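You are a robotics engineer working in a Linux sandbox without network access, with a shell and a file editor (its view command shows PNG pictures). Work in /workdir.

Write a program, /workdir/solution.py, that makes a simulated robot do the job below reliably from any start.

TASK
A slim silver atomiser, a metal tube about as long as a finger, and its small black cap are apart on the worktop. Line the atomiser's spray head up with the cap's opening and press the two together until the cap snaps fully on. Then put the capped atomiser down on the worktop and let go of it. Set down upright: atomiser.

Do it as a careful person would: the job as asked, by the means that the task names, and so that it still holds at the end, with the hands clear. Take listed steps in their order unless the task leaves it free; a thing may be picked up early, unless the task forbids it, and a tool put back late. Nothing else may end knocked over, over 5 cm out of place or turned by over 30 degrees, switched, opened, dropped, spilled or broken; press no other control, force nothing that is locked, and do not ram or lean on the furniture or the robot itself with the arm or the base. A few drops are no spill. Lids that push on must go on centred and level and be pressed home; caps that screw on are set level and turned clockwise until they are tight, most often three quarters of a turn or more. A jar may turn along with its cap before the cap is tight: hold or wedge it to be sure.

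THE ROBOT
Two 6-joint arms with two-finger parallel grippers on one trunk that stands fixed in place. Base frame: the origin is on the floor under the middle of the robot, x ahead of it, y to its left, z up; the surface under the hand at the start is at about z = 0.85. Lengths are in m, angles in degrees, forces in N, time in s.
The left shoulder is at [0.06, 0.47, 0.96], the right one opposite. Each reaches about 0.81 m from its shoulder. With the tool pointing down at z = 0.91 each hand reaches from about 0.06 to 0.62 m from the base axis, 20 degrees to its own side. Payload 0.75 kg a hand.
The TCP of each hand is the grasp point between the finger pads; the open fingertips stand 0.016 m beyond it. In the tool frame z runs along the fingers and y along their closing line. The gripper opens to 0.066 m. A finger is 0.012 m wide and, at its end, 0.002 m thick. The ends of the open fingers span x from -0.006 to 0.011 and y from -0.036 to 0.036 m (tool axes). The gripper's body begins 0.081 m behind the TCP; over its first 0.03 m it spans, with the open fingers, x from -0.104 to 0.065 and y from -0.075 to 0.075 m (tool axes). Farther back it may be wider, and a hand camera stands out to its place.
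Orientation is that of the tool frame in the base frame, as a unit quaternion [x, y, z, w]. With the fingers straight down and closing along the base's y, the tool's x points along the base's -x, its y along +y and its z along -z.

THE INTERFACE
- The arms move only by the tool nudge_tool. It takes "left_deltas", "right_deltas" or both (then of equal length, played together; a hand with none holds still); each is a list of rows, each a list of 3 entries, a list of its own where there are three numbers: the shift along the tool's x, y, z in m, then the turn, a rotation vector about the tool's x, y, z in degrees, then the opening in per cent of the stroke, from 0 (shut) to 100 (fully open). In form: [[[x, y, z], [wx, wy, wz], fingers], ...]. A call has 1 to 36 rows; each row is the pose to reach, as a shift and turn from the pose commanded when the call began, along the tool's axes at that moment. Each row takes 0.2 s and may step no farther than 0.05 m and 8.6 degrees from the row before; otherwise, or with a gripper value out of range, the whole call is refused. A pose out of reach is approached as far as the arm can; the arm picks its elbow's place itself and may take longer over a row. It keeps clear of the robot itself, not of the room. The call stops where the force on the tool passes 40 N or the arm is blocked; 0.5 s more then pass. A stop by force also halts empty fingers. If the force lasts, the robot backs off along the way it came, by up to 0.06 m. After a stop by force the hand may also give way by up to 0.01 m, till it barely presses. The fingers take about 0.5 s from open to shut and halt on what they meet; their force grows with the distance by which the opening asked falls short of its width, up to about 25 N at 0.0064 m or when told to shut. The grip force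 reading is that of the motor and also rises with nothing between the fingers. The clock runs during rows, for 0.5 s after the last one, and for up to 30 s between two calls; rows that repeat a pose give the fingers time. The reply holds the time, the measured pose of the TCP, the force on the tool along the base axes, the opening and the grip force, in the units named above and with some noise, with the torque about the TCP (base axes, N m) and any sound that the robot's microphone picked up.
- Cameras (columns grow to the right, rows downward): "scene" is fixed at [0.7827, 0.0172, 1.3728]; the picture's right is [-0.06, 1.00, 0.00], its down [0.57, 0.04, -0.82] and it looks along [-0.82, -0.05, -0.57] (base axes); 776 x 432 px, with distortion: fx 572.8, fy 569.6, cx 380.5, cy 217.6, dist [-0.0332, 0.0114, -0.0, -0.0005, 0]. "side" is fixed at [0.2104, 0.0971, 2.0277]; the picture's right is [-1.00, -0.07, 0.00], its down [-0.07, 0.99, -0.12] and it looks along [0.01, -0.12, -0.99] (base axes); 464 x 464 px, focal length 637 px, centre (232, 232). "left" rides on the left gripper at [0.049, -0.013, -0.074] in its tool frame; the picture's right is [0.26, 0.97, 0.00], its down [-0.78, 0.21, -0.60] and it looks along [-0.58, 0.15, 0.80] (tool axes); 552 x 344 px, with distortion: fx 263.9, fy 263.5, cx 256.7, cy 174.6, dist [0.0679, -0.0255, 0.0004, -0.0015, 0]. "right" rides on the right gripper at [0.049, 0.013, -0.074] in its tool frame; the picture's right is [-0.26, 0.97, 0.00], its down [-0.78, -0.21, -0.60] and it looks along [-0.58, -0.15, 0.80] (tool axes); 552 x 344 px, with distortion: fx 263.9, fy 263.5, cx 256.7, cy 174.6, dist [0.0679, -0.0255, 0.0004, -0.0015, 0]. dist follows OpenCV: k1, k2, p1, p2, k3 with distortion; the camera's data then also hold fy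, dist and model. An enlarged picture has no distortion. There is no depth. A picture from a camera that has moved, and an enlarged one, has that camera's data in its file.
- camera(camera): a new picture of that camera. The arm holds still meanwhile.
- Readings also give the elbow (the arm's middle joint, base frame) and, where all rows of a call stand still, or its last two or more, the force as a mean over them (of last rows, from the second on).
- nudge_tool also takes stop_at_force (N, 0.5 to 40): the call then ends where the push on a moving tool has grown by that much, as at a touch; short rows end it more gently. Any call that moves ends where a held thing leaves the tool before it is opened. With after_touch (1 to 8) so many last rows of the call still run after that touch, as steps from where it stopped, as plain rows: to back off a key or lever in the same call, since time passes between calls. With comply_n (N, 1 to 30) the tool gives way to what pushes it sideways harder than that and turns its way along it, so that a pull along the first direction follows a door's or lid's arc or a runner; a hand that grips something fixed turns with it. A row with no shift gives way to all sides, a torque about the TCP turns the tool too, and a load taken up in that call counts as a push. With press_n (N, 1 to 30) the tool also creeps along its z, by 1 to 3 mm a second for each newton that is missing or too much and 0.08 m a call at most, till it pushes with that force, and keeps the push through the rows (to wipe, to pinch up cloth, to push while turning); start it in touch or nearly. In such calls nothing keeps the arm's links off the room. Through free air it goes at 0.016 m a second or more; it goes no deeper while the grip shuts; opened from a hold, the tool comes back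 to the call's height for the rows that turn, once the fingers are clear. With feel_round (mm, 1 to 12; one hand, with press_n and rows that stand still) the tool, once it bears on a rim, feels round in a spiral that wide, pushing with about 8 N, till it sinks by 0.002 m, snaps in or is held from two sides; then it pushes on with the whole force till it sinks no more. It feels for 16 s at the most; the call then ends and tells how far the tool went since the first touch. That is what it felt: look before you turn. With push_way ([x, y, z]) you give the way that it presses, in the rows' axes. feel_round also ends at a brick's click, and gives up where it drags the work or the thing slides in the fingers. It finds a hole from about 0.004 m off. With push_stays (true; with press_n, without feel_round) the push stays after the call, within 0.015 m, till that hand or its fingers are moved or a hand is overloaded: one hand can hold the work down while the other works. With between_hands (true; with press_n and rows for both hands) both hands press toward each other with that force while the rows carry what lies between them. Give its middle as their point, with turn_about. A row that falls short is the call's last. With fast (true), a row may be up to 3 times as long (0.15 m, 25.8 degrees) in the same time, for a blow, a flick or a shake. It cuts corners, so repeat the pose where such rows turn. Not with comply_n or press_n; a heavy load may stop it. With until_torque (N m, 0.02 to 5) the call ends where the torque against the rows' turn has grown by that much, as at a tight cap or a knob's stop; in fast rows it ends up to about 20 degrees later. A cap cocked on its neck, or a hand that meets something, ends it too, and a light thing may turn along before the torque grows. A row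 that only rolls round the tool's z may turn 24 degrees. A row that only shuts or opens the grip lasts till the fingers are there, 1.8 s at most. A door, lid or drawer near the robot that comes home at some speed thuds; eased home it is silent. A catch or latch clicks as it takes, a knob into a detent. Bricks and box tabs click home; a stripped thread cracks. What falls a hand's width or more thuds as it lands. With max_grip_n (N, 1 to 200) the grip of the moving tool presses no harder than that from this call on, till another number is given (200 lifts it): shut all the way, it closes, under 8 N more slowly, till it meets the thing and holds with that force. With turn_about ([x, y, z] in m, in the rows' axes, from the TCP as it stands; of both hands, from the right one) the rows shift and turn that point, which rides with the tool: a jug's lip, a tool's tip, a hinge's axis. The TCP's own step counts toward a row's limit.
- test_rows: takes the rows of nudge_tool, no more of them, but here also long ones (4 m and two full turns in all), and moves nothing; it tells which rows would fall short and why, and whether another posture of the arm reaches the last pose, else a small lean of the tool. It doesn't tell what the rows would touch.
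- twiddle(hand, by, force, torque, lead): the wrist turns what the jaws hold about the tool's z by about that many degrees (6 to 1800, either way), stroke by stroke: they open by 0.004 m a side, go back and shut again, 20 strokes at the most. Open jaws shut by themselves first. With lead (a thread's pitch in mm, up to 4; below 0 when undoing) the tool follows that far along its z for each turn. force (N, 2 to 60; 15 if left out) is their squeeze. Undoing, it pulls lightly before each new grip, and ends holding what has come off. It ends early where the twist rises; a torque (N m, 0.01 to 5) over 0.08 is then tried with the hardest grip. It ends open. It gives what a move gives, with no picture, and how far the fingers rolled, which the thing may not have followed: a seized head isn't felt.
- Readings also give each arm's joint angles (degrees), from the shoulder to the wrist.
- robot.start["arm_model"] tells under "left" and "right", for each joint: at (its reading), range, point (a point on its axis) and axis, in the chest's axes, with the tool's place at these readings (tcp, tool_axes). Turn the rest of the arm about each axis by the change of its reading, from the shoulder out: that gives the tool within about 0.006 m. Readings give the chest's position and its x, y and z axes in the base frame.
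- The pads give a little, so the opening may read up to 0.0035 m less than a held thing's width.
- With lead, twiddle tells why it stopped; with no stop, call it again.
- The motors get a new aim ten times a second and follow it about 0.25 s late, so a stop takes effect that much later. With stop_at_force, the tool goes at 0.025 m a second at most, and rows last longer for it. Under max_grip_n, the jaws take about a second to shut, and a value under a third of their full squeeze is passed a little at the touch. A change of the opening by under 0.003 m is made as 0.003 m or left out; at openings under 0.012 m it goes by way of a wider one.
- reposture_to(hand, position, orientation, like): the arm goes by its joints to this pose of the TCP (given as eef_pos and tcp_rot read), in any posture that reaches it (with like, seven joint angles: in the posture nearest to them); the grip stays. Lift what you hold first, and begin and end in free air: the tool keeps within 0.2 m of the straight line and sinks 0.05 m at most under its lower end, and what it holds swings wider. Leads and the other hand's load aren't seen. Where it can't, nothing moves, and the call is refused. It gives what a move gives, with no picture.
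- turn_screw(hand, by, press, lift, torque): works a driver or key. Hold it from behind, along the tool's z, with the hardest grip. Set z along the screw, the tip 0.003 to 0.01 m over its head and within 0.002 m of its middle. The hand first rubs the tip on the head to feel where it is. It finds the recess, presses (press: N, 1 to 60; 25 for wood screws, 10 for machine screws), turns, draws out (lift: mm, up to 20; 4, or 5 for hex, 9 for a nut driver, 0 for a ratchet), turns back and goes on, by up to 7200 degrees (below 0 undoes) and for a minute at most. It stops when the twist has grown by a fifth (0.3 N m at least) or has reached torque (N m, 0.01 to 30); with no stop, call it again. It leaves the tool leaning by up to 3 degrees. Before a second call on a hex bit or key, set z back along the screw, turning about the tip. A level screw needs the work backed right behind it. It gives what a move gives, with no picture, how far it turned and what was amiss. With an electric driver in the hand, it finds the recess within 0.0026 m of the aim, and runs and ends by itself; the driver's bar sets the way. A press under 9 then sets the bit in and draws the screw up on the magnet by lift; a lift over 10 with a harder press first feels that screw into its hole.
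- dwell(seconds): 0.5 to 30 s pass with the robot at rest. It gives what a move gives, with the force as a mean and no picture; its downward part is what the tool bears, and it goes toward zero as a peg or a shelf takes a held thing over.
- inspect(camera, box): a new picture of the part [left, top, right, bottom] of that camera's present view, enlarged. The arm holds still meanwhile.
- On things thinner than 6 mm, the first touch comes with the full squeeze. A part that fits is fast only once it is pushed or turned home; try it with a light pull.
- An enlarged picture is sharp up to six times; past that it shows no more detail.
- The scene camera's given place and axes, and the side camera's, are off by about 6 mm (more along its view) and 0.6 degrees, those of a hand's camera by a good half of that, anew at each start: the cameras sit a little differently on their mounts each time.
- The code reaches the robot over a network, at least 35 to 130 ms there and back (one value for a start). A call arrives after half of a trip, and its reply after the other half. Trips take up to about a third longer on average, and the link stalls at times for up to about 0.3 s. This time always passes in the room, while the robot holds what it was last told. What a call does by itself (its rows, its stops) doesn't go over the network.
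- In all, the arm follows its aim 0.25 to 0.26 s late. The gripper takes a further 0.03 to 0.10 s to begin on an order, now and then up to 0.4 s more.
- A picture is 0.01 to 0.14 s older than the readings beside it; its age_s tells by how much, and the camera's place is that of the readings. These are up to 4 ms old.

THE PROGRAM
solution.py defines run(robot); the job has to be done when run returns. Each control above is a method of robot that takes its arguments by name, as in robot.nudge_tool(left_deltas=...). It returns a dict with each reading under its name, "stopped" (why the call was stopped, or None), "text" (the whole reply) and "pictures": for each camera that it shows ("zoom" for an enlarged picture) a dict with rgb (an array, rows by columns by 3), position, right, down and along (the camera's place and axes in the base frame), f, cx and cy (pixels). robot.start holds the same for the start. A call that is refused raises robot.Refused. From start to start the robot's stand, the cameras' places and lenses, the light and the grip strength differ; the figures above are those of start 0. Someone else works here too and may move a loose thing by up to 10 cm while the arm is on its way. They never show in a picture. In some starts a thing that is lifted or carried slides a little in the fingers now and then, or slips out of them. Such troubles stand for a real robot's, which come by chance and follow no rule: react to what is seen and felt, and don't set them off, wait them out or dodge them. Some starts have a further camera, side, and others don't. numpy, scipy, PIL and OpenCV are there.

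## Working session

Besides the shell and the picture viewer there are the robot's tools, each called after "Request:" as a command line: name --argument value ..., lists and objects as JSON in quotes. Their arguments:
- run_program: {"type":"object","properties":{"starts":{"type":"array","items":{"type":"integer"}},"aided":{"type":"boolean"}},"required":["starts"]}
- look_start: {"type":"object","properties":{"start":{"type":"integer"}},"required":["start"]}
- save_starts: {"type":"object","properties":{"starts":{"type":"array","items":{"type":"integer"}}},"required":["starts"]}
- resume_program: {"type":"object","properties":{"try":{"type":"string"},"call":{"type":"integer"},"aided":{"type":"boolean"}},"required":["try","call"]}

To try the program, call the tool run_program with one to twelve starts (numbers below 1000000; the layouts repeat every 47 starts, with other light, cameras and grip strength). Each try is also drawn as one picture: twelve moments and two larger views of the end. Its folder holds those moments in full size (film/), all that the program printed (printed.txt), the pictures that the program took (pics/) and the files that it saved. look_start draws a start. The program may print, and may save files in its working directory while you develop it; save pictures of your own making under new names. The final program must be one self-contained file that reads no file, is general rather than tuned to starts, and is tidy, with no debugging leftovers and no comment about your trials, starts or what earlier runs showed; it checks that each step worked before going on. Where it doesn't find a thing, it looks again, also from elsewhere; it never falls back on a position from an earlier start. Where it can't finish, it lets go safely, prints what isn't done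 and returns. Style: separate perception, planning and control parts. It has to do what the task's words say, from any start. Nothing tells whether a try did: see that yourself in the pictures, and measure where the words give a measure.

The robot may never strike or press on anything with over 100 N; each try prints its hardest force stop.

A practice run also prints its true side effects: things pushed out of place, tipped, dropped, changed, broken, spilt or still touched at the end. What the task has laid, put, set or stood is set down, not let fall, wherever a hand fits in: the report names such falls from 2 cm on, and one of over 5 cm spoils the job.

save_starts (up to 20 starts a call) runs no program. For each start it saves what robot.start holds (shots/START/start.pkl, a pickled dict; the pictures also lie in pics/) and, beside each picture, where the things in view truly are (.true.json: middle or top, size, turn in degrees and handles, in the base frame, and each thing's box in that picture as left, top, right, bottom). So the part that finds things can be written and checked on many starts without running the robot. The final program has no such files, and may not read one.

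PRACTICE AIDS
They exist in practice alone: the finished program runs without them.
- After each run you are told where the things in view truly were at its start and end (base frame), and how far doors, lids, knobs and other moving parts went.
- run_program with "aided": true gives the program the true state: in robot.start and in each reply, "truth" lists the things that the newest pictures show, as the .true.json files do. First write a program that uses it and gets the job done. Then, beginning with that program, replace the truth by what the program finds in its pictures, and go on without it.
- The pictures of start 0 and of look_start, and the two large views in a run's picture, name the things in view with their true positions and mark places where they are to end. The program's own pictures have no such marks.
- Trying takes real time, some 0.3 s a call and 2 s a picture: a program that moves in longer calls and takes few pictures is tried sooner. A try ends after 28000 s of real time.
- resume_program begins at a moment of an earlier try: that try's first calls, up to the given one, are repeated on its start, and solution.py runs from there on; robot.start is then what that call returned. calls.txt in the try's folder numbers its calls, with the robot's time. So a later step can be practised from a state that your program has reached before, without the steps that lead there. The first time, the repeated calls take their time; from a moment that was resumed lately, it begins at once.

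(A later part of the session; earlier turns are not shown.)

View /workdir/m.png

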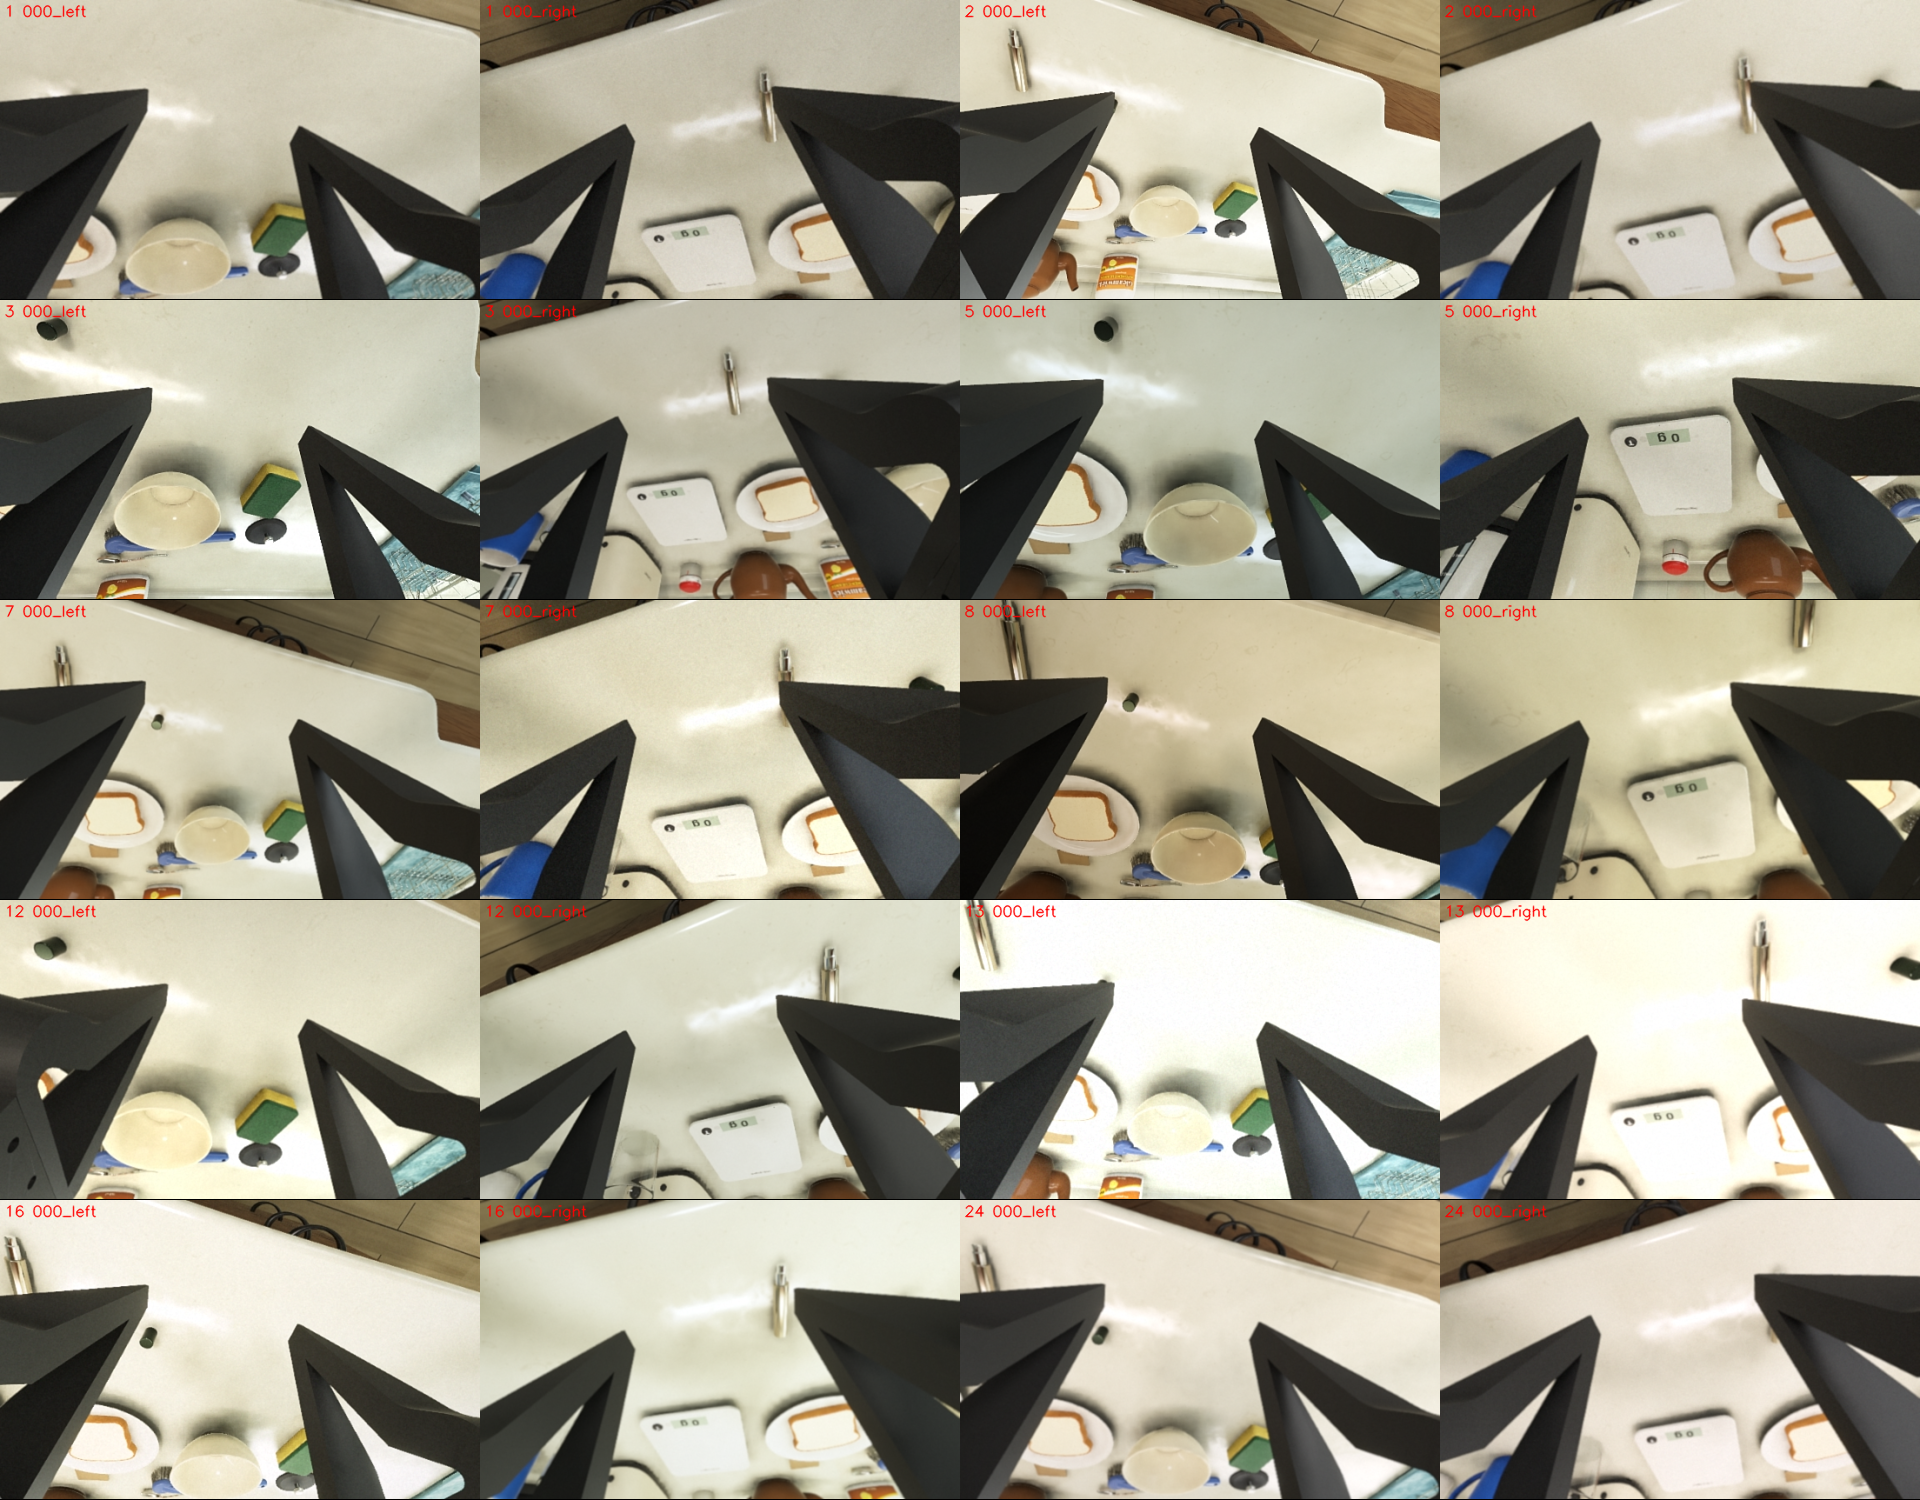

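```bash
cd /workdir; cat > kin.py <<'E'
import numpy as np, cv2, pickle, time
from scipy.spatial.transform import Rotation as Rot
np.set_printoptions(precision=4,suppress=True,linewidth=200)
J=[0,1,3,4,5,6]
def rotm(w): return cv2.Rodrigues(np.asarray(w,float))[0]
def rotv(R): return Rot.from_matrix(R).as_rotvec()
def unit(v): return np.asarray(v,float)/np.linalg.norm(v)
class Kin:
    def __init__(s,start,h):
        m=start['arm_model'][h]; c=np.array(start['chest position'])
        s.q0=np.radians(np.array(m['at'])[J]); s.lim=np.radians(np.array(m['range'])[J])
        s.pt=np.array(m['point'])[J]+c; s.ax=np.array([unit(a) for a in np.array(m['axis'])[J]])
        s.p0=np.array(m['tcp'])+c; s.R0=Rot.from_matrix(np.array(m['tool_axes']).T).as_matrix()
    def chain(s,q):
        R=np.eye(3);t=np.zeros(3);P=[];A=[]
        for a,p,d in zip(s.ax,s.pt,q-s.q0):
            P.append(R@p+t);A.append(R@a)
            r=rotm(a*d); t=t+R@(p-r@p); R=R@r
        return R@s.p0+t,R@s.R0,np.array(P),np.array(A)
    def fk(s,q): return s.chain(q)[:2]
    def jac(s,q):
        p,R,P,A=s.chain(q); return np.vstack([np.cross(A,p-P).T,A.T])
    def ik(s,p,R,q,n=40):
        q=q.copy()
        for _ in range(n):
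            p1,R1,P,A=s.chain(q); Jm=np.vstack([np.cross(A,p1-P).T,0.2*A.T])
            e=np.r_[p-p1,0.2*rotv(R@R1.T)]
            if np.linalg.norm(e)<1e-6: break
            d=np.linalg.solve(Jm.T@Jm+(1e-6+0.05*e@e)*np.eye(6),Jm.T@e)
            q=np.clip(q+d,s.lim[:,0],s.lim[:,1])
        return q,np.linalg.norm(e)
def pose(r,h): return np.array(r[h+'_eef_pos']),Rot.from_quat(r[h+'_tcp_rot']).as_matrix()
def joints(r,h): return np.radians(np.array(r[h+'_joint angles'])[J])
def tool(az,pitch,roll=0):
    "fingers lean by pitch from straight down toward azimuth az; roll 0: tool -x up/outward"
    return Rot.from_euler('ZYZ',[az,180-pitch,roll],degrees=True).as_matrix()
class Arm:
    def __init__(s,robot,h):
        s.robot=robot;s.h=h;s.k=Kin(robot.start,h);s.r=robot.start;s.cp,s.cR=pose(s.r,h);s.g=100;s.log=[]
    @property
    def p(s): return pose(s.r,s.h)[0]
    @property
    def R(s): return pose(s.r,s.h)[1]
    @property
    def q(s): return s.k.ik(s.p,s.R,joints(s.r,s.h))[0]
    def send(s,poses,g=None,**kw):
        if g is not None: s.g=g
        for i in range(0,len(poses),36):
            ch=poses[i:i+36]
            rows=[[list(s.cR.T@(p-s.cp)),list(np.degrees(rotv(s.cR.T@R))),s.g] for p,R in ch]
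            s.r=s.robot.nudge_tool(**{s.h+'_deltas':rows},**kw)
            s.cp,s.cR=ch[-1]
            s.log.append(dict(cp=s.cp,cR=s.cR,r={k:v for k,v in s.r.items() if k!='pictures'}))
            if s.r['stopped']: print('STOP',s.r['stopped']); break
        return s.r
    def line(s,p,R,step=0.02,astep=7,hold=0):
        w=rotv(s.cR.T@R)
        n=int(max(1,np.ceil(np.linalg.norm(p-s.cp)/step),np.ceil(np.degrees(np.linalg.norm(w))/astep)))
        return [(s.cp+(p-s.cp)*k/n,s.cR@rotm(w*k/n)) for k in list(range(1,n+1))+[n]*hold]
    def go(s,p,R,g=None,step=0.02,hold=0,**kw): return s.send(s.line(np.array(p,float),R,step,hold=hold),g,**kw)
    def goq(s,q,g=None,hold=0):
        q0=s.k.ik(s.cp,s.cR,s.q)[0]
        n=1
        while True:
            ps=[s.k.fk(q0+(q-q0)*k/n) for k in range(n+1)]
            if all(np.linalg.norm(a[0]-b[0])<0.03 and np.linalg.norm(rotv(a[1].T@b[1]))<np.radians(8) for a,b in zip(ps,ps[1:])): break
            n+=1
        return s.send(ps[1:]+ps[-1:]*hold,g)
def proj(pic,P):
    d=np.atleast_2d(P)-pic['position']
    x=d@pic['right']/(d@pic['along']);y=d@pic['down']/(d@pic['along'])
    k=pic.get('dist',np.zeros(5));r2=x*x+y*y;s=1+k[0]*r2+k[1]*r2**2
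    return np.c_[pic['f']*x*s+pic['cx'],pic.get('fy',pic['f'])*y*s+pic['cy']]
def truth(r): return {t['name']:t for t in r['truth']}
E
cat kin.py > solution.py; cat >> solution.py <<'E'
def run(robot):
    a=Arm(robot,'left')
    print(tool(0,0))
    out={}
    for name,P,R in (('tilt',[0.36,0.03,0.96],tool(-55,40)),):
        a.go(P,R,hold=2)
        q0=a.k.ik(a.cp,a.cR,a.q)[0]
        print(np.degrees(q0),np.degrees(a.q-q0))
        for j in range(6):
            amp=[0.3,0.3,0.3,1,0.6,1][j]
            for k in [1,2,3,4,5,4,3,2,1,0,-1,-2,-3,-4,-5,-4,-3,-2,-1,0]:
                q=q0.copy();q[j]+=np.radians(amp*k)
                a.send([a.k.fk(q)])
                print(j,'%5.2f'%(amp*k),np.round(np.degrees(a.q-q0),2),np.round((a.p-P)*1000,1),a.r['left_ft_force'],a.r['t'])
        for i in range(3):
            a.r=robot.dwell(seconds=1);print(np.round(np.degrees(a.q-q0),2),np.round((a.p-P)*1000,1),a.r['left_ft_force'])
    print(robot.test_rows(left_deltas=[[[0,0,0.6],[0,0,0],100]])['text'])
E
```

```text
(no output)
```

Request:
run_program --starts '[0]' --aided true

```text
start 0: the program ran to its end; ended at 100 s after 125 calls; force stops 0; side effects: none; picture: runs/005_start0/film.png
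truly, at the start (base frame, m): atomiser middle [0.317, -0.1, 0.858], turned -90.0 degrees; worktop top [0.58, -0.22, 0.85], turned -90.0 degrees; atomiser cap middle [0.35, 0.03, 0.862], turned -90.0 degrees; cereal bowl middle [0.56, 0.17, 0.884], turned -90.0 degrees; kitchen scale tare button middle [0.504, -0.305, 0.869], slid to -0.0 (shut 0.0, open 0.002); slice of bread middle [0.579, -0.03, 0.863]; side plate middle [0.58, -0.03, 0.86], turned -90.0 degrees; sponge middle [0.53, 0.33, 0.866]; kitchen scale middle [0.59, -0.25, 0.859], turned -90.0 degrees
truly, at the end (base frame, m): atomiser middle [0.317, -0.1, 0.858], turned -90.0 degrees; worktop top [0.58, -0.22, 0.85], turned -90.0 degrees; atomiser cap middle [0.35, 0.03, 0.862], turned -90.0 degrees; slice of bread middle [0.579, -0.03, 0.863]; side plate middle [0.58, -0.03, 0.86], turned -90.0 degrees; cereal bowl middle [0.56, 0.17, 0.884], turned -90.0 degrees; sponge middle [0.53, 0.33, 0.866]; dish brush middle [0.685, 0.19, 0.87], turned -87.0 degrees; kitchen scale tare button middle [0.504, -0.305, 0.869], slid to -0.0 (shut 0.0, open 0.002); kitchen scale middle [0.59, -0.25, 0.859], turned -90.0 degrees; top right drawer middle [0.442, -0.218, 0.689], slid to 0.0 (shut 0.0, open 0.4); tea bag middle [0.722, -0.05, 0.854], turned -84.0 degrees; teaspoon middle [0.775, 0.12, 0.857], turned -86.0 degrees
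truly, parts that move: kitchen scale tare button slides from 0 (shut) to 2 (open) mm: -0 at the start, -0 to -0 on the way, -0 at the end; top right drawer slides from 0 (shut) to 400 (open) mm: 0 at the start, 0 to 0 on the way, 0 at the end
 -0.19  0.09 -2.49  0.25] [ 3.8 -6.4  7.4] [0.3, -1.1, 1.7] 76.3
4 -1.80 [-0.02 -0.02 -0.25 -0.01 -2.22  0.07] [ 3.9 -5.8  7. ] [1.8, -1.9, 1.1] 77.1
4 -1.20 [ 0.04 -0.03 -0.21  0.23 -1.65  0.05] [ 2.3 -4.9  5.5] [-0.2, 0.9, -0.6] 77.9
4 -0.60 [ 0.02  0.05 -0.33  0.42 -0.51 -0.16] [ 0.9 -2.9  3. ] [-3.9, 4.2, -1.0] 78.6
4  0.00 [ 0.08  0.04 -0.3  -0.02 -0.41  0.11] [ 0.8 -2.5  2.6] [-0.8, 1.2, 0.1] 79.4
5  1.00 [ 0.02  0.   -0.21  0.46 -0.4   0.07] [ 0.4 -2.2  2.3] [0.1, -1.0, -0.3] 80.1
5  2.00 [ 0.   -0.01 -0.22  0.1  -0.24  1.74] [ 0.8 -1.5  2.2] [1.3, -0.2, 0.7] 80.9
5  3.00 [-0.01  0.01 -0.2   0.41  0.29  2.42] [-0.3 -0.4  0.6] [-6.1, 7.9, -3.5] 81.7
5  4.00 [-0.01  0.02 -0.21  0.42  0.32  3.61] [-0.3 -0.4  0.6] [-1.9, 3.0, 0.5] 82.4
5  5.00 [ 0.03  0.03 -0.19  0.11  0.12  5.09] [ 0.  -0.7  0.8] [-2.7, 4.3, -0.1] 83.2
5  4.00 [-0.03  0.04 -0.24  0.74  0.24  3.52] [-0.4 -0.9  0.8] [0.1, -1.4, 3.3] 83.9
5  3.00 [-0.01  0.01 -0.2   0.76  0.11  2.55] [-0.5 -1.1  1. ] [-2.0, 1.5, 0.8] 84.7
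5  2.00 [ 0.07  0.04 -0.3   0.27  0.3   2.17] [-0.5 -1.1  1. ] [-0.1, -0.6, 2.2] 85.5
5  1.00 [ 0.04  0.02 -0.21  0.52  0.17  0.75] [-0.6 -1.1  0.9] [0.6, -1.5, 2.5] 86.2
5  0.00 [-0.05  0.05 -0.27  0.69  0.25 -0.55] [-0.1 -0.8  0.8] [1.8, -3.3, 2.4] 87.2
5 -1.00 [-0.04  0.02 -0.14  0.44  0.04 -0.96] [ 0.1 -0.6  0.7] [-0.7, 1.1, 0.6] 87.9
5 -2.00 [ 0.03  0.05 -0.23  0.07  0.19 -1.59] [ 0.  -0.7  0.7] [0.0, 0.9, 0.8] 88.7
5 -3.00 [-0.04  0.04 -0.2   0.17  0.16 -2.93] [ 0.4 -0.4  0.7] [-2.0, 3.4, -2.5] 89.5
5 -4.00 [ 0.04  0.06 -0.24  0.13  0.21 -3.98] [-0.1 -0.8  0.7] [-0.1, 0.6, 0.8] 90.3
5 -5.00 [ 0.01  0.05 -0.24  0.22  0.22 -4.89] [ 0.  -0.7  0.7] [-1.4, -0.1, -0.3] 91.1
5 -4.00 [-0.02  0.05 -0.2  -0.12  0.01 -4.01] [ 0.8 -0.6  0.9] [1.9, 0.9, 1.9] 91.8
5 -3.00 [-0.04  0.05 -0.21  0.28  0.07 -3.61] [ 0.4 -0.7  0.8] [1.1, -2.2, 1.7] 92.6
5 -2.00 [-0.02  0.04 -0.15  0.1  -0.02 -2.21] [ 0.5 -0.6  0.7] [-0.6, 1.4, 1.7] 93.3
5 -1.00 [ 0.01  0.05 -0.16 -0.2   0.1  -0.7 ] [ 0.5 -0.3  0.5] [0.7, 1.5, 1.7] 94.1
5  0.00 [ 0.05  0.08 -0.23  0.18  0.2  -0.34] [-0.3 -0.9  0.4] [-1.4, 2.0, -0.5] 94.9
[-0.    0.05 -0.16  0.52  0.07 -0.7 ] [-0.3 -0.9  0.5] [-1.3, 2.5, -1.0]
[-0.01  0.06 -0.18  0.53  0.08 -0.72] [-0.2 -0.9  0.5] [-1.9, 1.5, -1.5]
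[-0.03  0.07 -0.19  0.55  0.08 -0.75] [-0.1 -0.9  0.5] [-2.4, 1.1, -0.5]
left hand would fall short: row 1 (row 1: joint 2 at its end (1 is at the shoulder); short by 0.321 m and 0.0 degrees; no clear posture reaches the last pose from here)
```

```bash
cd /workdir; cat $(ls -d runs/* | tail -1)/printed.txt
```

```text
[[-1.  0.  0.]
 [ 0.  1.  0.]
 [-0.  0. -1.]]
[ 55.9379  14.1443 100.1731  -1.3777  25.738    1.9206] [ 0.1095 -0.7068 -0.5414  0.0223  0.6614  0.1979]
0  0.30 [ 0.15 -0.7  -0.45 -0.07  0.6   0.36] [-0.7 -1.1  8.3] [3.3, -3.8, 6.8] 3.7
0  0.60 [ 0.56 -0.72 -0.37 -0.62  0.51  0.64] [-3.3 -2.7  8.2] [2.3, -2.2, 7.3] 4.5
0  0.90 [ 0.74 -0.7  -0.22  0.1   0.35  0.13] [-5.8 -4.   7.3] [-1.0, 1.7, 2.9] 5.2
0  1.20 [ 1.07 -0.68 -0.21 -0.06  0.3   0.14] [-8.1 -5.6  7.1] [2.0, -0.9, 5.7] 6.0
0  1.50 [ 1.47 -0.64 -0.27 -0.7   0.42  0.79] [-10.4  -7.1   6.9] [0.5, 1.0, 4.7] 6.8
0  1.20 [ 1.39 -0.62 -0.26 -0.25  0.43  0.38] [-10.4  -7.    6.6] [-2.2, 2.0, 4.2] 7.5
0  0.90 [ 1.1  -0.57 -0.28 -0.11  0.43  0.08] [-8.2 -5.7  6.3] [-2.0, 1.7, 4.8] 8.3
0  0.60 [ 0.72 -0.54 -0.09  0.12 -0.05 -0.07] [-5.4 -4.3  5.8] [2.9, -5.8, 6.8] 9.1
0  0.30 [ 0.49 -0.52 -0.19 -0.09  0.14  0.02] [-3.4 -2.9  5.8] [0.1, -0.4, 3.8] 9.8
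0  0.00 [ 0.16 -0.52 -0.12 -0.    0.19  0.34] [-1.2 -0.9  5.3] [-3.9, 4.8, 0.6] 10.6
0 -0.30 [-0.25 -0.6   0.01  0.73  0.1  -0.78] [0.8 1.  5.2] [-2.1, 1.9, 0.1] 11.3
0 -0.60 [-0.5  -0.54 -0.08  0.65  0.05 -0.53] [3.1 1.9 5.4] [1.5, -2.3, 4.9] 12.1
0 -0.90 [-0.74 -0.52 -0.1  -0.04  0.1   0.12] [5.8 3.8 5.3] [-1.3, 2.0, 1.9] 12.8
0 -1.20 [-1.02 -0.58  0.02 -0.08  0.01  0.03] [7.8 5.6 5.2] [-1.8, 1.1, 1.4] 13.6
0 -1.50 [-1.35 -0.52 -0.03 -0.01  0.05 -0.08] [10.3  7.2  4.9] [-0.7, 1.5, 2.5] 14.3
0 -1.20 [-1.2  -0.53 -0.03 -0.45  0.12  0.4 ] [9.6 6.9 4.9] [0.3, 1.4, 1.6] 15.1
0 -0.90 [-1.05 -0.49 -0.01  0.64  0.03 -0.53] [7.2 5.1 4.5] [1.5, -2.2, 5.0] 15.9
0 -0.60 [-0.76 -0.51  0.    0.54  0.09 -0.17] [5.  3.8 4.5] [0.0, 1.4, 1.2] 16.6
0 -0.30 [-0.42 -0.51  0.08  0.02  0.07  0.28] [2.9 2.7 4. ] [-2.5, 5.2, 0.3] 17.4
0  0.00 [-0.07 -0.42 -0.08  0.12  0.2   0.18] [0.3 0.4 4. ] [-0.8, 0.7, 2.9] 18.1
1  0.30 [-0.12 -0.41 -0.11  0.27  0.23 -0.09] [0.5 0.5 4. ] [-3.2, 5.6, 1.6] 18.9
1  0.60 [-0.1  -0.35  0.06  0.16 -0.12 -0.05] [0.6 0.4 3.1] [2.7, -1.1, 6.6] 19.7
1  0.90 [-0.01  0.15  0.02 -0.11  0.12  0.36] [ 0.   0.5 -1.8] [-1.9, 4.6, 2.1] 20.4
1  1.20 [-0.03  0.32  0.06 -0.1  -0.09  0.33] [ 0.3  0.3 -3.2] [2.1, -0.9, 7.0] 21.2
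1  1.50 [-0.05  0.84  0.02  0.17  0.11  0.01] [-0.1  0.5 -8.2] [-4.7, 8.0, -0.2] 21.9
1  1.20 [-0.01  0.87 -0.03  0.02  0.28  0.16] [-0.3  0.6 -8.5] [-0.2, 0.2, 2.4] 22.7
1  0.90 [-0.01  0.87 -0.03  0.02  0.28  0.16] [-0.3  0.6 -8.5] [-1.4, 2.1, -1.8] 23.5
1  0.60 [ 0.    0.85  0.03 -0.33  0.2   0.44] [ 0.   0.9 -8.5] [2.0, 0.4, 0.2] 24.2
1  0.30 [ 0.01  0.83  0.07 -0.34  0.17  0.45] [-0.1  1.  -8.6] [-1.8, 4.4, -4.7] 25.0
1  0.00 [ 0.05  0.82  0.03 -0.52  0.24  0.79] [-0.2  0.9 -8.4] [0.1, -0.3, -5.5] 25.8
1 -0.30 [ 0.02  0.84 -0.05 -0.46  0.03  0.66] [ 0.5  0.2 -7.5] [8.5, -9.7, -0.8] 26.5
1 -0.60 [ 0.02  0.84 -0.12 -0.45  0.1   0.65] [ 0.6  0.1 -7.2] [5.9, -7.8, -6.6] 27.3
1 -0.90 [ 0.08  0.48  0.06 -0.74  0.06  0.87] [ 0.1  0.6 -5. ] [6.4, -7.8, -4.5] 28.0
1 -1.20 [ 0.1   0.22  0.03 -0.88  0.26  0.99] [-0.1  0.9 -2.8] [4.3, -6.1, -6.3] 28.8
1 -1.50 [ 0.12 -0.22  0.05 -0.86 -0.04  0.99] [0.1 0.2 1.8] [8.8, -13.7, -1.8] 29.5
1 -1.20 [ 0.07 -0.22  0.04 -0.36 -0.13  0.57] [ 0.  -0.2  2.1] [1.6, -2.7, -5.6] 30.3
1 -0.90 [ 0.07 -0.23  0.03 -0.36 -0.12  0.57] [ 0.  -0.2  2.2] [6.7, -10.2, 0.4] 31.1
1 -0.60 [ 0.05 -0.25  0.08 -0.3  -0.18  0.45] [ 0.  -0.1  2.2] [0.1, -1.5, -0.1] 32.0
1 -0.30 [ 0.13 -0.27  0.05 -0.19 -0.07  0.62] [-0.8 -0.5  2.3] [4.4, -6.4, 2.0] 32.8
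1  0.00 [ 0.1  -0.24 -0.    0.2  -0.    0.29] [-1.  -0.7  2.3] [0.7, -1.9, 1.4] 33.5
2  0.30 [ 0.08 -0.27  0.11  0.18 -0.17  0.18] [-0.9 -0.5  2.1] [-0.1, -0.8, 1.0] 34.3
2  0.60 [ 0.1  -0.27  0.43 -0.06 -0.2   0.38] [-1.6  0.8 -0.1] [5.0, -6.9, 5.8] 35.1
2  0.90 [ 0.07 -0.25  0.44  0.28  0.01  0.04] [-2.1  1.2 -0.8] [2.9, -6.7, 3.5] 35.8
2  1.20 [ 0.05 -0.29  1.03  0.26 -0.22 -0.17] [-3.2  3.2 -4.1] [5.0, -5.6, 5.5] 36.6
2  1.50 [ 0.04 -0.24  1.05  0.59  0.04 -0.37] [-4.   3.6 -5.2] [1.9, -3.3, 1.6] 37.4
2  1.20 [ 0.06 -0.23  1.08  0.35  0.05 -0.18] [-3.9  3.9 -5.5] [0.7, 0.7, 0.0] 38.1
2  0.90 [-0.01 -0.23  1.07  0.63  0.33 -0.68] [-4.1  4.6 -6.1] [-1.2, 2.8, 1.4] 38.9
2  0.60 [ 0.05 -0.23  1.1   0.36 -0.08 -0.36] [-3.7  3.7 -5.4] [-5.3, 7.0, -2.4] 39.6
2  0.30 [ 0.03 -0.24  0.78  0.4   0.25 -0.41] [-3.2  3.2 -3.8] [-7.7, 10.8, -4.5] 40.4
2  0.00 [ 0.04 -0.23  0.39  0.2   0.41 -0.31] [-2.2  2.1 -1.5] [-6.6, 11.1, -3.0] 41.1
2 -0.30 [ 0.03 -0.17  0.16 -0.28  0.21  0.53] [-0.6  1.2  0. ] [-5.1, 8.3, -1.5] 41.9
2 -0.60 [ 0.03 -0.18 -0.22 -0.26  0.32  0.45] [ 0.2 -0.1  2.5] [-7.9, 10.8, -4.7] 42.7
2 -0.90 [ 0.08 -0.22 -0.54 -0.64  0.36  0.72] [ 1.1 -1.2  5. ] [-6.9, 12.9, -2.6] 43.4
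2 -1.20 [ 0.03 -0.14 -0.79 -0.33  0.05  0.5 ] [ 2.2 -2.9  6.8] [-3.3, 3.9, 0.0] 44.2
2 -1.50 [ 0.06 -0.21 -1.   -0.42  0.04  0.64] [ 2.7 -3.8  9. ] [-7.4, 12.3, -5.3] 44.9
2 -1.20 [ 0.03 -0.21 -1.05 -0.29 -0.07  0.52] [ 3.  -4.2  9.5] [0.1, -0.8, 2.2] 45.7
2 -0.90 [-0.02 -0.21 -1.05  0.12 -0.03  0.17] [ 2.8 -4.2  9.4] [1.1, -2.5, 4.7] 46.5
2 -0.60 [-0.01 -0.17 -1.08 -0.24  0.08  0.33] [ 3.1 -3.8  9. ] [3.0, -2.8, 3.4] 47.2
2 -0.30 [ 0.08 -0.15 -0.83 -0.14  0.12  0.51] [ 1.6 -3.3  7. ] [2.9, -5.2, 4.5] 48.0
2  0.00 [ 0.08 -0.2  -0.03 -0.32 -0.29  0.6 ] [ 0.3 -0.9  2.7] [2.4, -2.6, 2.5] 48.7
3  1.00 [ 0.04 -0.19 -0.06  1.4   0.09 -0.5 ] [-2.  -1.4  2. ] [-4.6, 5.0, -1.9] 49.5
3  2.00 [ 0.06 -0.17 -0.06  1.98  0.14 -0.09] [-3.  -1.9  1.7] [0.7, -1.0, 3.3] 50.3
3  3.00 [ 0.01 -0.14 -0.06  2.63  0.11  0.09] [-3.4 -2.3  1.5] [2.1, -3.5, 3.6] 51.0
3  4.00 [ 0.02 -0.18 -0.06  3.71  0.19  0.23] [-4.9 -3.1  1.7] [-3.3, 3.5, 0.4] 51.8
3  5.00 [ 0.05 -0.15 -0.11  4.9   0.3   0.1 ] [-6.7 -4.3  1.7] [-3.7, 4.9, -0.6] 52.5
3  4.00 [ 0.06 -0.11 -0.07  4.15  0.05  0.32] [-5.5 -4.   1.5] [2.9, -3.8, 3.9] 53.3
3  3.00 [ 0.03 -0.16 -0.05  3.43  0.08 -0.1 ] [-4.5 -3.1  1.7] [-1.5, 2.1, 1.5] 54.1
3  2.00 [ 0.04 -0.16 -0.03  2.44 -0.   -0.45] [-3.3 -2.4  1.7] [-2.1, 3.1, 1.2] 54.8
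3  1.00 [ 0.03 -0.13 -0.05  1.24  0.09 -0.  ] [-1.8 -1.2  1.3] [0.3, -0.3, 2.4] 55.8
3  0.00 [ 0.02 -0.12 -0.1   0.16  0.21  0.02] [-0.4 -0.2  1.4] [-1.1, 3.6, -1.0] 56.5
3 -1.00 [-0.   -0.15  0.02 -0.59  0.01 -0.04] [0.7 0.6 1.3] [-3.1, 3.8, -0.9] 57.3
3 -2.00 [-0.03 -0.09 -0.13 -1.4   0.23 -0.4 ] [2.  1.3 1.3] [-2.1, 3.3, -0.3] 58.0
3 -3.00 [ 0.03 -0.1  -0.13 -2.51  0.23 -0.06] [3.  1.9 1.5] [-0.9, 3.7, -0.2] 58.8
3 -4.00 [ 0.03 -0.13 -0.08 -3.32  0.15 -0.34] [4.  2.6 1.7] [-1.5, 3.3, 0.8] 59.6
3 -5.00 [-0.01 -0.09 -0.09 -4.19  0.13 -0.71] [5.5 3.4 1.6] [-4.0, 5.4, -1.5] 60.3
3 -4.00 [-0.03 -0.09 -0.11 -3.67  0.12 -0.3 ] [5.  3.  1.6] [-3.8, 6.2, -0.3] 61.1
3 -3.00 [-0.02 -0.12 -0.19 -3.21  0.31 -0.03] [4.3 2.7 2. ] [-1.8, 3.9, 0.1] 61.9
3 -2.00 [ 0.03 -0.11 -0.16 -2.37  0.31  0.1 ] [2.8 1.9 1.6] [-3.0, 5.7, -2.4] 62.6
3 -1.00 [ 0.03 -0.11 -0.12 -1.23  0.31  0.41] [1.2 1.1 1.2] [-4.4, 7.2, -2.1] 63.4
3  0.00 [ 0.   -0.05 -0.3   0.19  0.61  0.03] [-0.3  0.   1.2] [-0.7, 2.9, 0.8] 64.1
4  0.60 [ 0.02 -0.08 -0.19 -0.05  0.41  0.34] [-0.2  0.1  1.1] [2.1, -4.5, 2.8] 64.9
4  1.20 [ 0.09 -0.12 -0.08 -0.39  1.39  0.71] [-2.   2.7 -1.4] [-5.6, 8.1, -1.6] 65.7
4  1.80 [ 0.06 -0.12 -0.09 -0.35  1.57  0.54] [-2.   3.2 -1.7] [-0.5, 2.6, 0.6] 66.4
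4  2.40 [ 0.05 -0.11 -0.1  -0.03  2.16  0.4 ] [-3.2  4.3 -3. ] [-2.1, 0.3, 0.0] 67.2
4  3.00 [ 0.05 -0.08 -0.15  0.07  2.71  0.27] [-4.   5.3 -4.1] [-2.1, 0.2, -0.9] 68.0
4  2.40 [ 0.1  -0.08 -0.15 -0.21  2.93  0.4 ] [-4.3  5.8 -4.6] [-2.8, 5.0, -0.9] 68.7
4  1.80 [ 0.06 -0.02 -0.3   0.15  2.38  0.16] [-3.3  3.8 -2.9] [-0.5, -1.3, 1.7] 69.5
4  1.20 [-0.   -0.04 -0.18  0.36  1.82 -0.15] [-2.6  3.1 -2.4] [-4.1, 4.8, 0.7] 70.3
4  0.60 [ 0.06 -0.07 -0.18  0.4   1.11  0.04] [-2.1  1.1 -0.5] [-0.7, -0.2, 2.4] 71.0
4  0.00 [ 0.05 -0.04 -0.19  0.23  0.58  0.05] [-1.   0.1  0.4] [-2.8, 3.0, 1.4] 71.8
4 -0.60 [ 0.04 -0.05 -0.23  0.26  0.46  0.13] [-0.7 -0.3  1. ] [-5.5, 8.0, -0.4] 72.5
4 -1.20 [ 0.04 -0.06 -0.24 -0.17 -0.48  0.3 ] [ 1.2 -2.1  3.3] [-2.9, 5.5, 0.5] 73.3
4 -1.80 [ 0.01 -0.01 -0.23 -0.   -1.4   0.15] [ 2.5 -4.1  4.9] [-0.6, 0.5, 1.3] 74.1
4 -2.40 [ 0.07 -0.05 -0.23 -0.25 -1.95  0.51] [ 3.1 -5.4  6.5] [0.0, -1.3, 3.0] 74.8
4 -3.00 [ 0.04 -0.06 -0.14 -0.23 -2.54  0.41] [ 3.9 -6.2  7.4] [-0.4, 2.3, 2.6] 75.6
4 -2.40 [ 0.01 -0.03 -0.19  0.09 -2.49  0.25] [ 3.8 -6.4  7.4] [0.3, -1.1, 1.7] 76.3
4 -1.80 [-0.02 -0.02 -0.25 -0.01 -2.22  0.07] [ 3.9 -5.8  7. ] [1.8, -1.9, 1.1] 77.1
4 -1.20 [ 0.04 -0.03 -0.21  0.23 -1.65  0.05] [ 2.3 -4.9  5.5] [-0.2, 0.9, -0.6] 77.9
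4 -0.60 [ 0.02  0.05 -0.33  0.42 -0.51 -0.16] [ 0.9 -2.9  3. ] [-3.9, 4.2, -1.0] 78.6
4  0.00 [ 0.08  0.04 -0.3  -0.02 -0.41  0.11] [ 0.8 -2.5  2.6] [-0.8, 1.2, 0.1] 79.4
5  1.00 [ 0.02  0.   -0.21  0.46 -0.4   0.07] [ 0.4 -2.2  2.3] [0.1, -1.0, -0.3] 80.1
5  2.00 [ 0.   -0.01 -0.22  0.1  -0.24  1.74] [ 0.8 -1.5  2.2] [1.3, -0.2, 0.7] 80.9
5  3.00 [-0.01  0.01 -0.2   0.41  0.29  2.42] [-0.3 -0.4  0.6] [-6.1, 7.9, -3.5] 81.7
5  4.00 [-0.01  0.02 -0.21  0.42  0.32  3.61] [-0.3 -0.4  0.6] [-1.9, 3.0, 0.5] 82.4
5  5.00 [ 0.03  0.03 -0.19  0.11  0.12  5.09] [ 0.  -0.7  0.8] [-2.7, 4.3, -0.1] 83.2
5  4.00 [-0.03  0.04 -0.24  0.74  0.24  3.52] [-0.4 -0.9  0.8] [0.1, -1.4, 3.3] 83.9
5  3.00 [-0.01  0.01 -0.2   0.76  0.11  2.55] [-0.5 -1.1  1. ] [-2.0, 1.5, 0.8] 84.7
5  2.00 [ 0.07  0.04 -0.3   0.27  0.3   2.17] [-0.5 -1.1  1. ] [-0.1, -0.6, 2.2] 85.5
5  1.00 [ 0.04  0.02 -0.21  0.52  0.17  0.75] [-0.6 -1.1  0.9] [0.6, -1.5, 2.5] 86.2
5  0.00 [-0.05  0.05 -0.27  0.69  0.25 -0.55] [-0.1 -0.8  0.8] [1.8, -3.3, 2.4] 87.2
5 -1.00 [-0.04  0.02 -0.14  0.44  0.04 -0.96] [ 0.1 -0.6  0.7] [-0.7, 1.1, 0.6] 87.9
5 -2.00 [ 0.03  0.05 -0.23  0.07  0.19 -1.59] [ 0.  -0.7  0.7] [0.0, 0.9, 0.8] 88.7
5 -3.00 [-0.04  0.04 -0.2   0.17  0.16 -2.93] [ 0.4 -0.4  0.7] [-2.0, 3.4, -2.5] 89.5
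5 -4.00 [ 0.04  0.06 -0.24  0.13  0.21 -3.98] [-0.1 -0.8  0.7] [-0.1, 0.6, 0.8] 90.3
5 -5.00 [ 0.01  0.05 -0.24  0.22  0.22 -4.89] [ 0.  -0.7  0.7] [-1.4, -0.1, -0.3] 91.1
5 -4.00 [-0.02  0.05 -0.2  -0.12  0.01 -4.01] [ 0.8 -0.6  0.9] [1.9, 0.9, 1.9] 91.8
5 -3.00 [-0.04  0.05 -0.21  0.28  0.07 -3.61] [ 0.4 -0.7  0.8] [1.1, -2.2, 1.7] 92.6
5 -2.00 [-0.02  0.04 -0.15  0.1  -0.02 -2.21] [ 0.5 -0.6  0.7] [-0.6, 1.4, 1.7] 93.3
5 -1.00 [ 0.01  0.05 -0.16 -0.2   0.1  -0.7 ] [ 0.5 -0.3  0.5] [0.7, 1.5, 1.7] 94.1
5  0.00 [ 0.05  0.08 -0.23  0.18  0.2  -0.34] [-0.3 -0.9  0.4] [-1.4, 2.0, -0.5] 94.9
[-0.    0.05 -0.16  0.52  0.07 -0.7 ] [-0.3 -0.9  0.5] [-1.3, 2.5, -1.0]
[-0.01  0.06 -0.18  0.53  0.08 -0.72] [-0.2 -0.9  0.5] [-1.9, 1.5, -1.5]
[-0.03  0.07 -0.19  0.55  0.08 -0.75] [-0.1 -0.9  0.5] [-2.4, 1.1, -0.5]
left hand would fall short: row 1 (row 1: joint 2 at its end (1 is at the shoulder); short by 0.321 m and 0.0 degrees; no clear posture reaches the last pose from here)
```

```bash
cd /workdir; cat >> kin.py <<'E'
DEAD=np.radians([0.2,0.8,0.45,0.3,0.4,0.2])
def settle(a,p,R,tol=0.001,n=6,verbose=False):
    qt=a.k.ik(p,R,a.q)[0]
    for i in range(n):
        q=a.q;e=np.linalg.norm(a.p-p);er=np.degrees(np.linalg.norm(rotv(a.R.T@R)))
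        if verbose: print('  settle',np.round((a.p-p)*1000,1),round(er,2))
        if e<tol and er<0.7: break
        d=qt-q
        qc=qt+DEAD*np.clip(d/np.radians(0.12),-1,1)*0.85
        a.go(*a.k.fk(qc),hold=1)
def zoom(robot,cam,pic,P,half):
    u,v=proj(pic,P)[0];H,W=pic['rgb'].shape[:2]
    hw=half*W/H
    u=np.clip(u,hw,W-hw);v=np.clip(v,half,H-half)
    return robot.inspect(camera=cam,box=[int(u-hw),int(v-half),int(u+hw),int(v+half)])
def show(r,*names):
    T=truth(r)
    print('   truth',[(n,T[n]['centre'],T[n]['yaw'],T[n]['tilt']) for n in names or ('atomiser','atomiser cap') if n in T])
def st(a,tag):
    r=a.r;h=a.h
    print(tag,'t',r['t'],'p',a.p,'cmd-p',np.round((a.cp-a.p)*1000,1),'F',r[h+'_ft_force'],'w',r[h+'_gripper_width'],r[h+'_grip_force'],'q',np.round(np.degrees(a.q)),r['stopped'],[l for l in r['text'].split('\n') if not l.startswith(('left','right','chest','t:'))])
E
cat kin.py > solution.py; cat >> solution.py <<'E'
def run(robot):
    L=Arm(robot,'left');R=Arm(robot,'right')
    T=truth(robot.start);A=np.array(T['atomiser']['centre']);C=np.array(T['atomiser cap']['centre'])
    L.go([0.33,0.25,1.03],tool(-40,20))
    Rg=tool(0,30,180)
    q=R.q.copy();q[5]-=np.pi
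    q,e=R.k.ik(A+[0.01,0,0.12],Rg,q);print(np.degrees(q),e)
    R.goq(q);st(R,'high')
    show(robot.camera(camera='right'))
    R.go(A+[0.008,0,0]-Rg[:,2]*0.045,Rg,hold=2);st(R,'hover')
    r=robot.camera(camera='right');show(r);r=robot.camera(camera='scene');show(r)
    A=np.array(truth(r)['atomiser']['centre'])
    G=A+[0.008,0,0]-Rg[:,2]*0.012
    R.go(G+[0,0,0.012],Rg,g=70);settle(R,G+[0,0,0.012],Rg,verbose=True)
    r=robot.camera(camera='right');show(r)
    R.go(G+[0,0,-0.025],Rg,step=0.003,stop_at_force=8);st(R,'touch');print(R.r['text'])
    r=robot.camera(camera='right');show(r)
    R.send([(R.cp,R.cR)]*2);st(R,'same')
    R.send([(R.cp,R.cR)]*3,g=0);st(R,'shut')
    r=robot.camera(camera='right');show(r)
    R.go(R.cp+[0,0,0.07],R.cR);st(R,'lift')
    r=robot.camera(camera='right');show(r)
    Rs=tool(55,60,0);S=np.array([A[0]+0.02,-0.04,0.93])
    q,e=R.k.ik(S,Rs,np.radians([35,15,100,0,20,0]));print(np.degrees(q),e)
    R.goq(q);settle(R,S,Rs,verbose=True);st(R,'upright')
    r=robot.camera(camera='right');show(r)
    r=robot.camera(camera='scene');show(r)
    zoom(robot,'scene',r['pictures']['scene'],S,60)
    r=robot.camera(camera='side')
E
cat > last.sh <<'E'
#!/bin/bash
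ls -d /workdir/runs/* | tail -${1:-1}
E
chmod +x last.sh
```

```text
(no output)
```

Request:
run_program --starts '[0]' --aided true

```text
start 0: the program ran to its end; ended at 29 s after 27 calls; force stops 0; side effects: atomiser is still touched; picture: runs/006_start0/film.png
truly, at the start (base frame, m): atomiser middle [0.317, -0.1, 0.858], turned -90.0 degrees; worktop top [0.58, -0.22, 0.85], turned -90.0 degrees; atomiser cap middle [0.35, 0.03, 0.862], turned -90.0 degrees; cereal bowl middle [0.56, 0.17, 0.884], turned -90.0 degrees; kitchen scale tare button middle [0.504, -0.305, 0.869], slid to -0.0 (shut 0.0, open 0.002); slice of bread middle [0.579, -0.03, 0.863]; side plate middle [0.58, -0.03, 0.86], turned -90.0 degrees; sponge middle [0.53, 0.33, 0.866]; kitchen scale middle [0.59, -0.25, 0.859], turned -90.0 degrees
truly, at the end (base frame, m): atomiser middle [0.344, -0.036, 0.944], turned 134.0 degrees; worktop top [0.58, -0.22, 0.85], turned -90.0 degrees; atomiser cap middle [0.35, 0.03, 0.862], turned -90.0 degrees; slice of bread middle [0.579, -0.03, 0.863]; side plate middle [0.58, -0.03, 0.86], turned -90.0 degrees; sponge middle [0.53, 0.33, 0.866]; cereal bowl middle [0.56, 0.17, 0.884], turned -90.0 degrees; kitchen scale tare button middle [0.504, -0.305, 0.869], slid to -0.0 (shut 0.0, open 0.002); top right drawer middle [0.442, -0.218, 0.689], slid to 0.0 (shut 0.0, open 0.4); kitchen scale middle [0.59, -0.25, 0.859], turned -90.0 degrees; top left drawer middle [0.442, 0.228, 0.689], slid to 0.0 (shut 0.0, open 0.4); tea bag middle [0.722, -0.05, 0.854], turned -84.0 degrees; sink plug middle [0.66, 0.38, 0.863], turned -90.0 degrees; dish brush middle [0.685, 0.19, 0.87], turned -87.0 degrees; tumbler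 middle [0.515, -0.44, 0.896], turned -90.0 degrees
truly, parts that move: kitchen scale tare button slides from 0 (shut) to 2 (open) mm: -0 at the start, -0 to -0 on the way, -0 at the end; top right drawer slides from 0 (shut) to 400 (open) mm: 0 at the start, 0 to 0 on the way, 0 at the end; middle right drawer slides from 0 (shut) to 400 (open) mm: 0 at the start, 0 to 0 on the way, 0 at the end; top left drawer slides from 0 (shut) to 400 (open) mm: 0 at the start, 0 to 0 on the way, 0 at the end
, as far along as the tool got ["stopped in row 9 (right hand): the force on the tool changed by as much as was asked; the commanded pose now lies on the row's line, as far along as the tool got"]
t: 14.6
left_eef_pos: [0.3297, 0.2506, 1.0263]
left_tcp_rot: [0.336, 0.927, -0.06, 0.158]
left_ft_force: [-5.3, 4.1, -5.7]
left_wrist_torque: [-0.24, -0.36, 0.02]
left_gripper_width: 0.066
left_grip_force: 0.0
left_joint angles: [38.7, -13.9, 0.0, 113.7, 0.8, 60.9, -1.5]
left_elbow: [0.0489, 0.4789, 1.2659]
right_eef_pos: [0.3217, -0.0966, 0.8659]
right_tcp_rot: [0.965, -0.001, 0.263, -0.005]
right_ft_force: [1.5, 0.9, -2.0]
right_wrist_torque: [0.33, -0.05, 0.24]
right_gripper_width: 0.0459
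right_grip_force: 0.0
right_joint angles: [66.7, 21.3, 0.0, 105.5, -39.4, 46.8, -87.3]
right_elbow: [0.1249, -0.3189, 1.218]
right joints allow a turn about the tool's z of: [260.0, -80.0]
chest position: [-0.0001, 0.0001, 0.9602]
chest axes: [[1.0, 0.0, 0.0], [0.0, 1.0, 0.0], [0.0, 0.0, 1.0]]
stopped in row 9 (right hand): the force on the tool changed by as much as was asked; the commanded pose now lies on the row's line, as far along as the tool got
   truth [('atomiser', [0.317, -0.1, 0.858], -90.0, 90), ('atomiser cap', [0.35, 0.03, 0.862], -90.0, 0)]
same t 15.6 p [ 0.3214 -0.098   0.8658] cmd-p [ -2.4  -2.  -22.4] F [2.1, 0.6, -1.1] w 0.0459 0.1 q [ 67.  21. 106. -39.  47. -87.] None []
shut t 16.9 p [ 0.3202 -0.0986  0.8657] cmd-p [ -1.2  -1.4 -22.3] F [-0.9, -2.4, 0.0] w 0.0145 24.9 q [ 67.  21. 106. -39.  47. -88.] None []
   truth [('atomiser', [0.316, -0.098, 0.858], -87.0, 90), ('atomiser cap', [0.35, 0.03, 0.862], -90.0, 0)]
lift t 18.4 p [ 0.3182 -0.1014  0.9219] cmd-p [ 0.8  1.4 -8.5] F [-0.6, 0.0, -9.4] w 0.0145 24.5 q [ 67.  16. 101. -34.  57. -97.] None []
   truth [('atomiser', [0.314, -0.101, 0.914], -87.0, 89), ('atomiser cap', [0.35, 0.03, 0.862], -90.0, 0)]
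[ 58.3353  12.726  121.616   11.5455 -14.54    -9.5646] 4.903094167804477e-09
  settle [ 0.4  4.  11.7] 1.38
  settle [1.1 1.4 9.8] 1.42
  settle [1.2 1.  9.5] 1.4
  settle [0.6 1.5 9.9] 1.34
  settle [0.5 1.4 9.8] 1.25
  settle [0.4 1.3 9.8] 1.25
upright t 28.8 p [ 0.3373 -0.0388  0.9397] cmd-p [ -1.9  -2.4 -17.3] F [4.2, 7.0, -3.9] w 0.0145 25.0 q [ 58.  11. 120.  15. -11. -13.] None []
   truth [('atomiser', [0.344, -0.036, 0.944], 134.0, 3), ('atomiser cap', [0.35, 0.03, 0.862], -90.0, 0)]
   truth [('atomiser', [0.344, -0.036, 0.944], 134.0, 3), ('atomiser cap', [0.35, 0.03, 0.862], -90.0, 0)]
```

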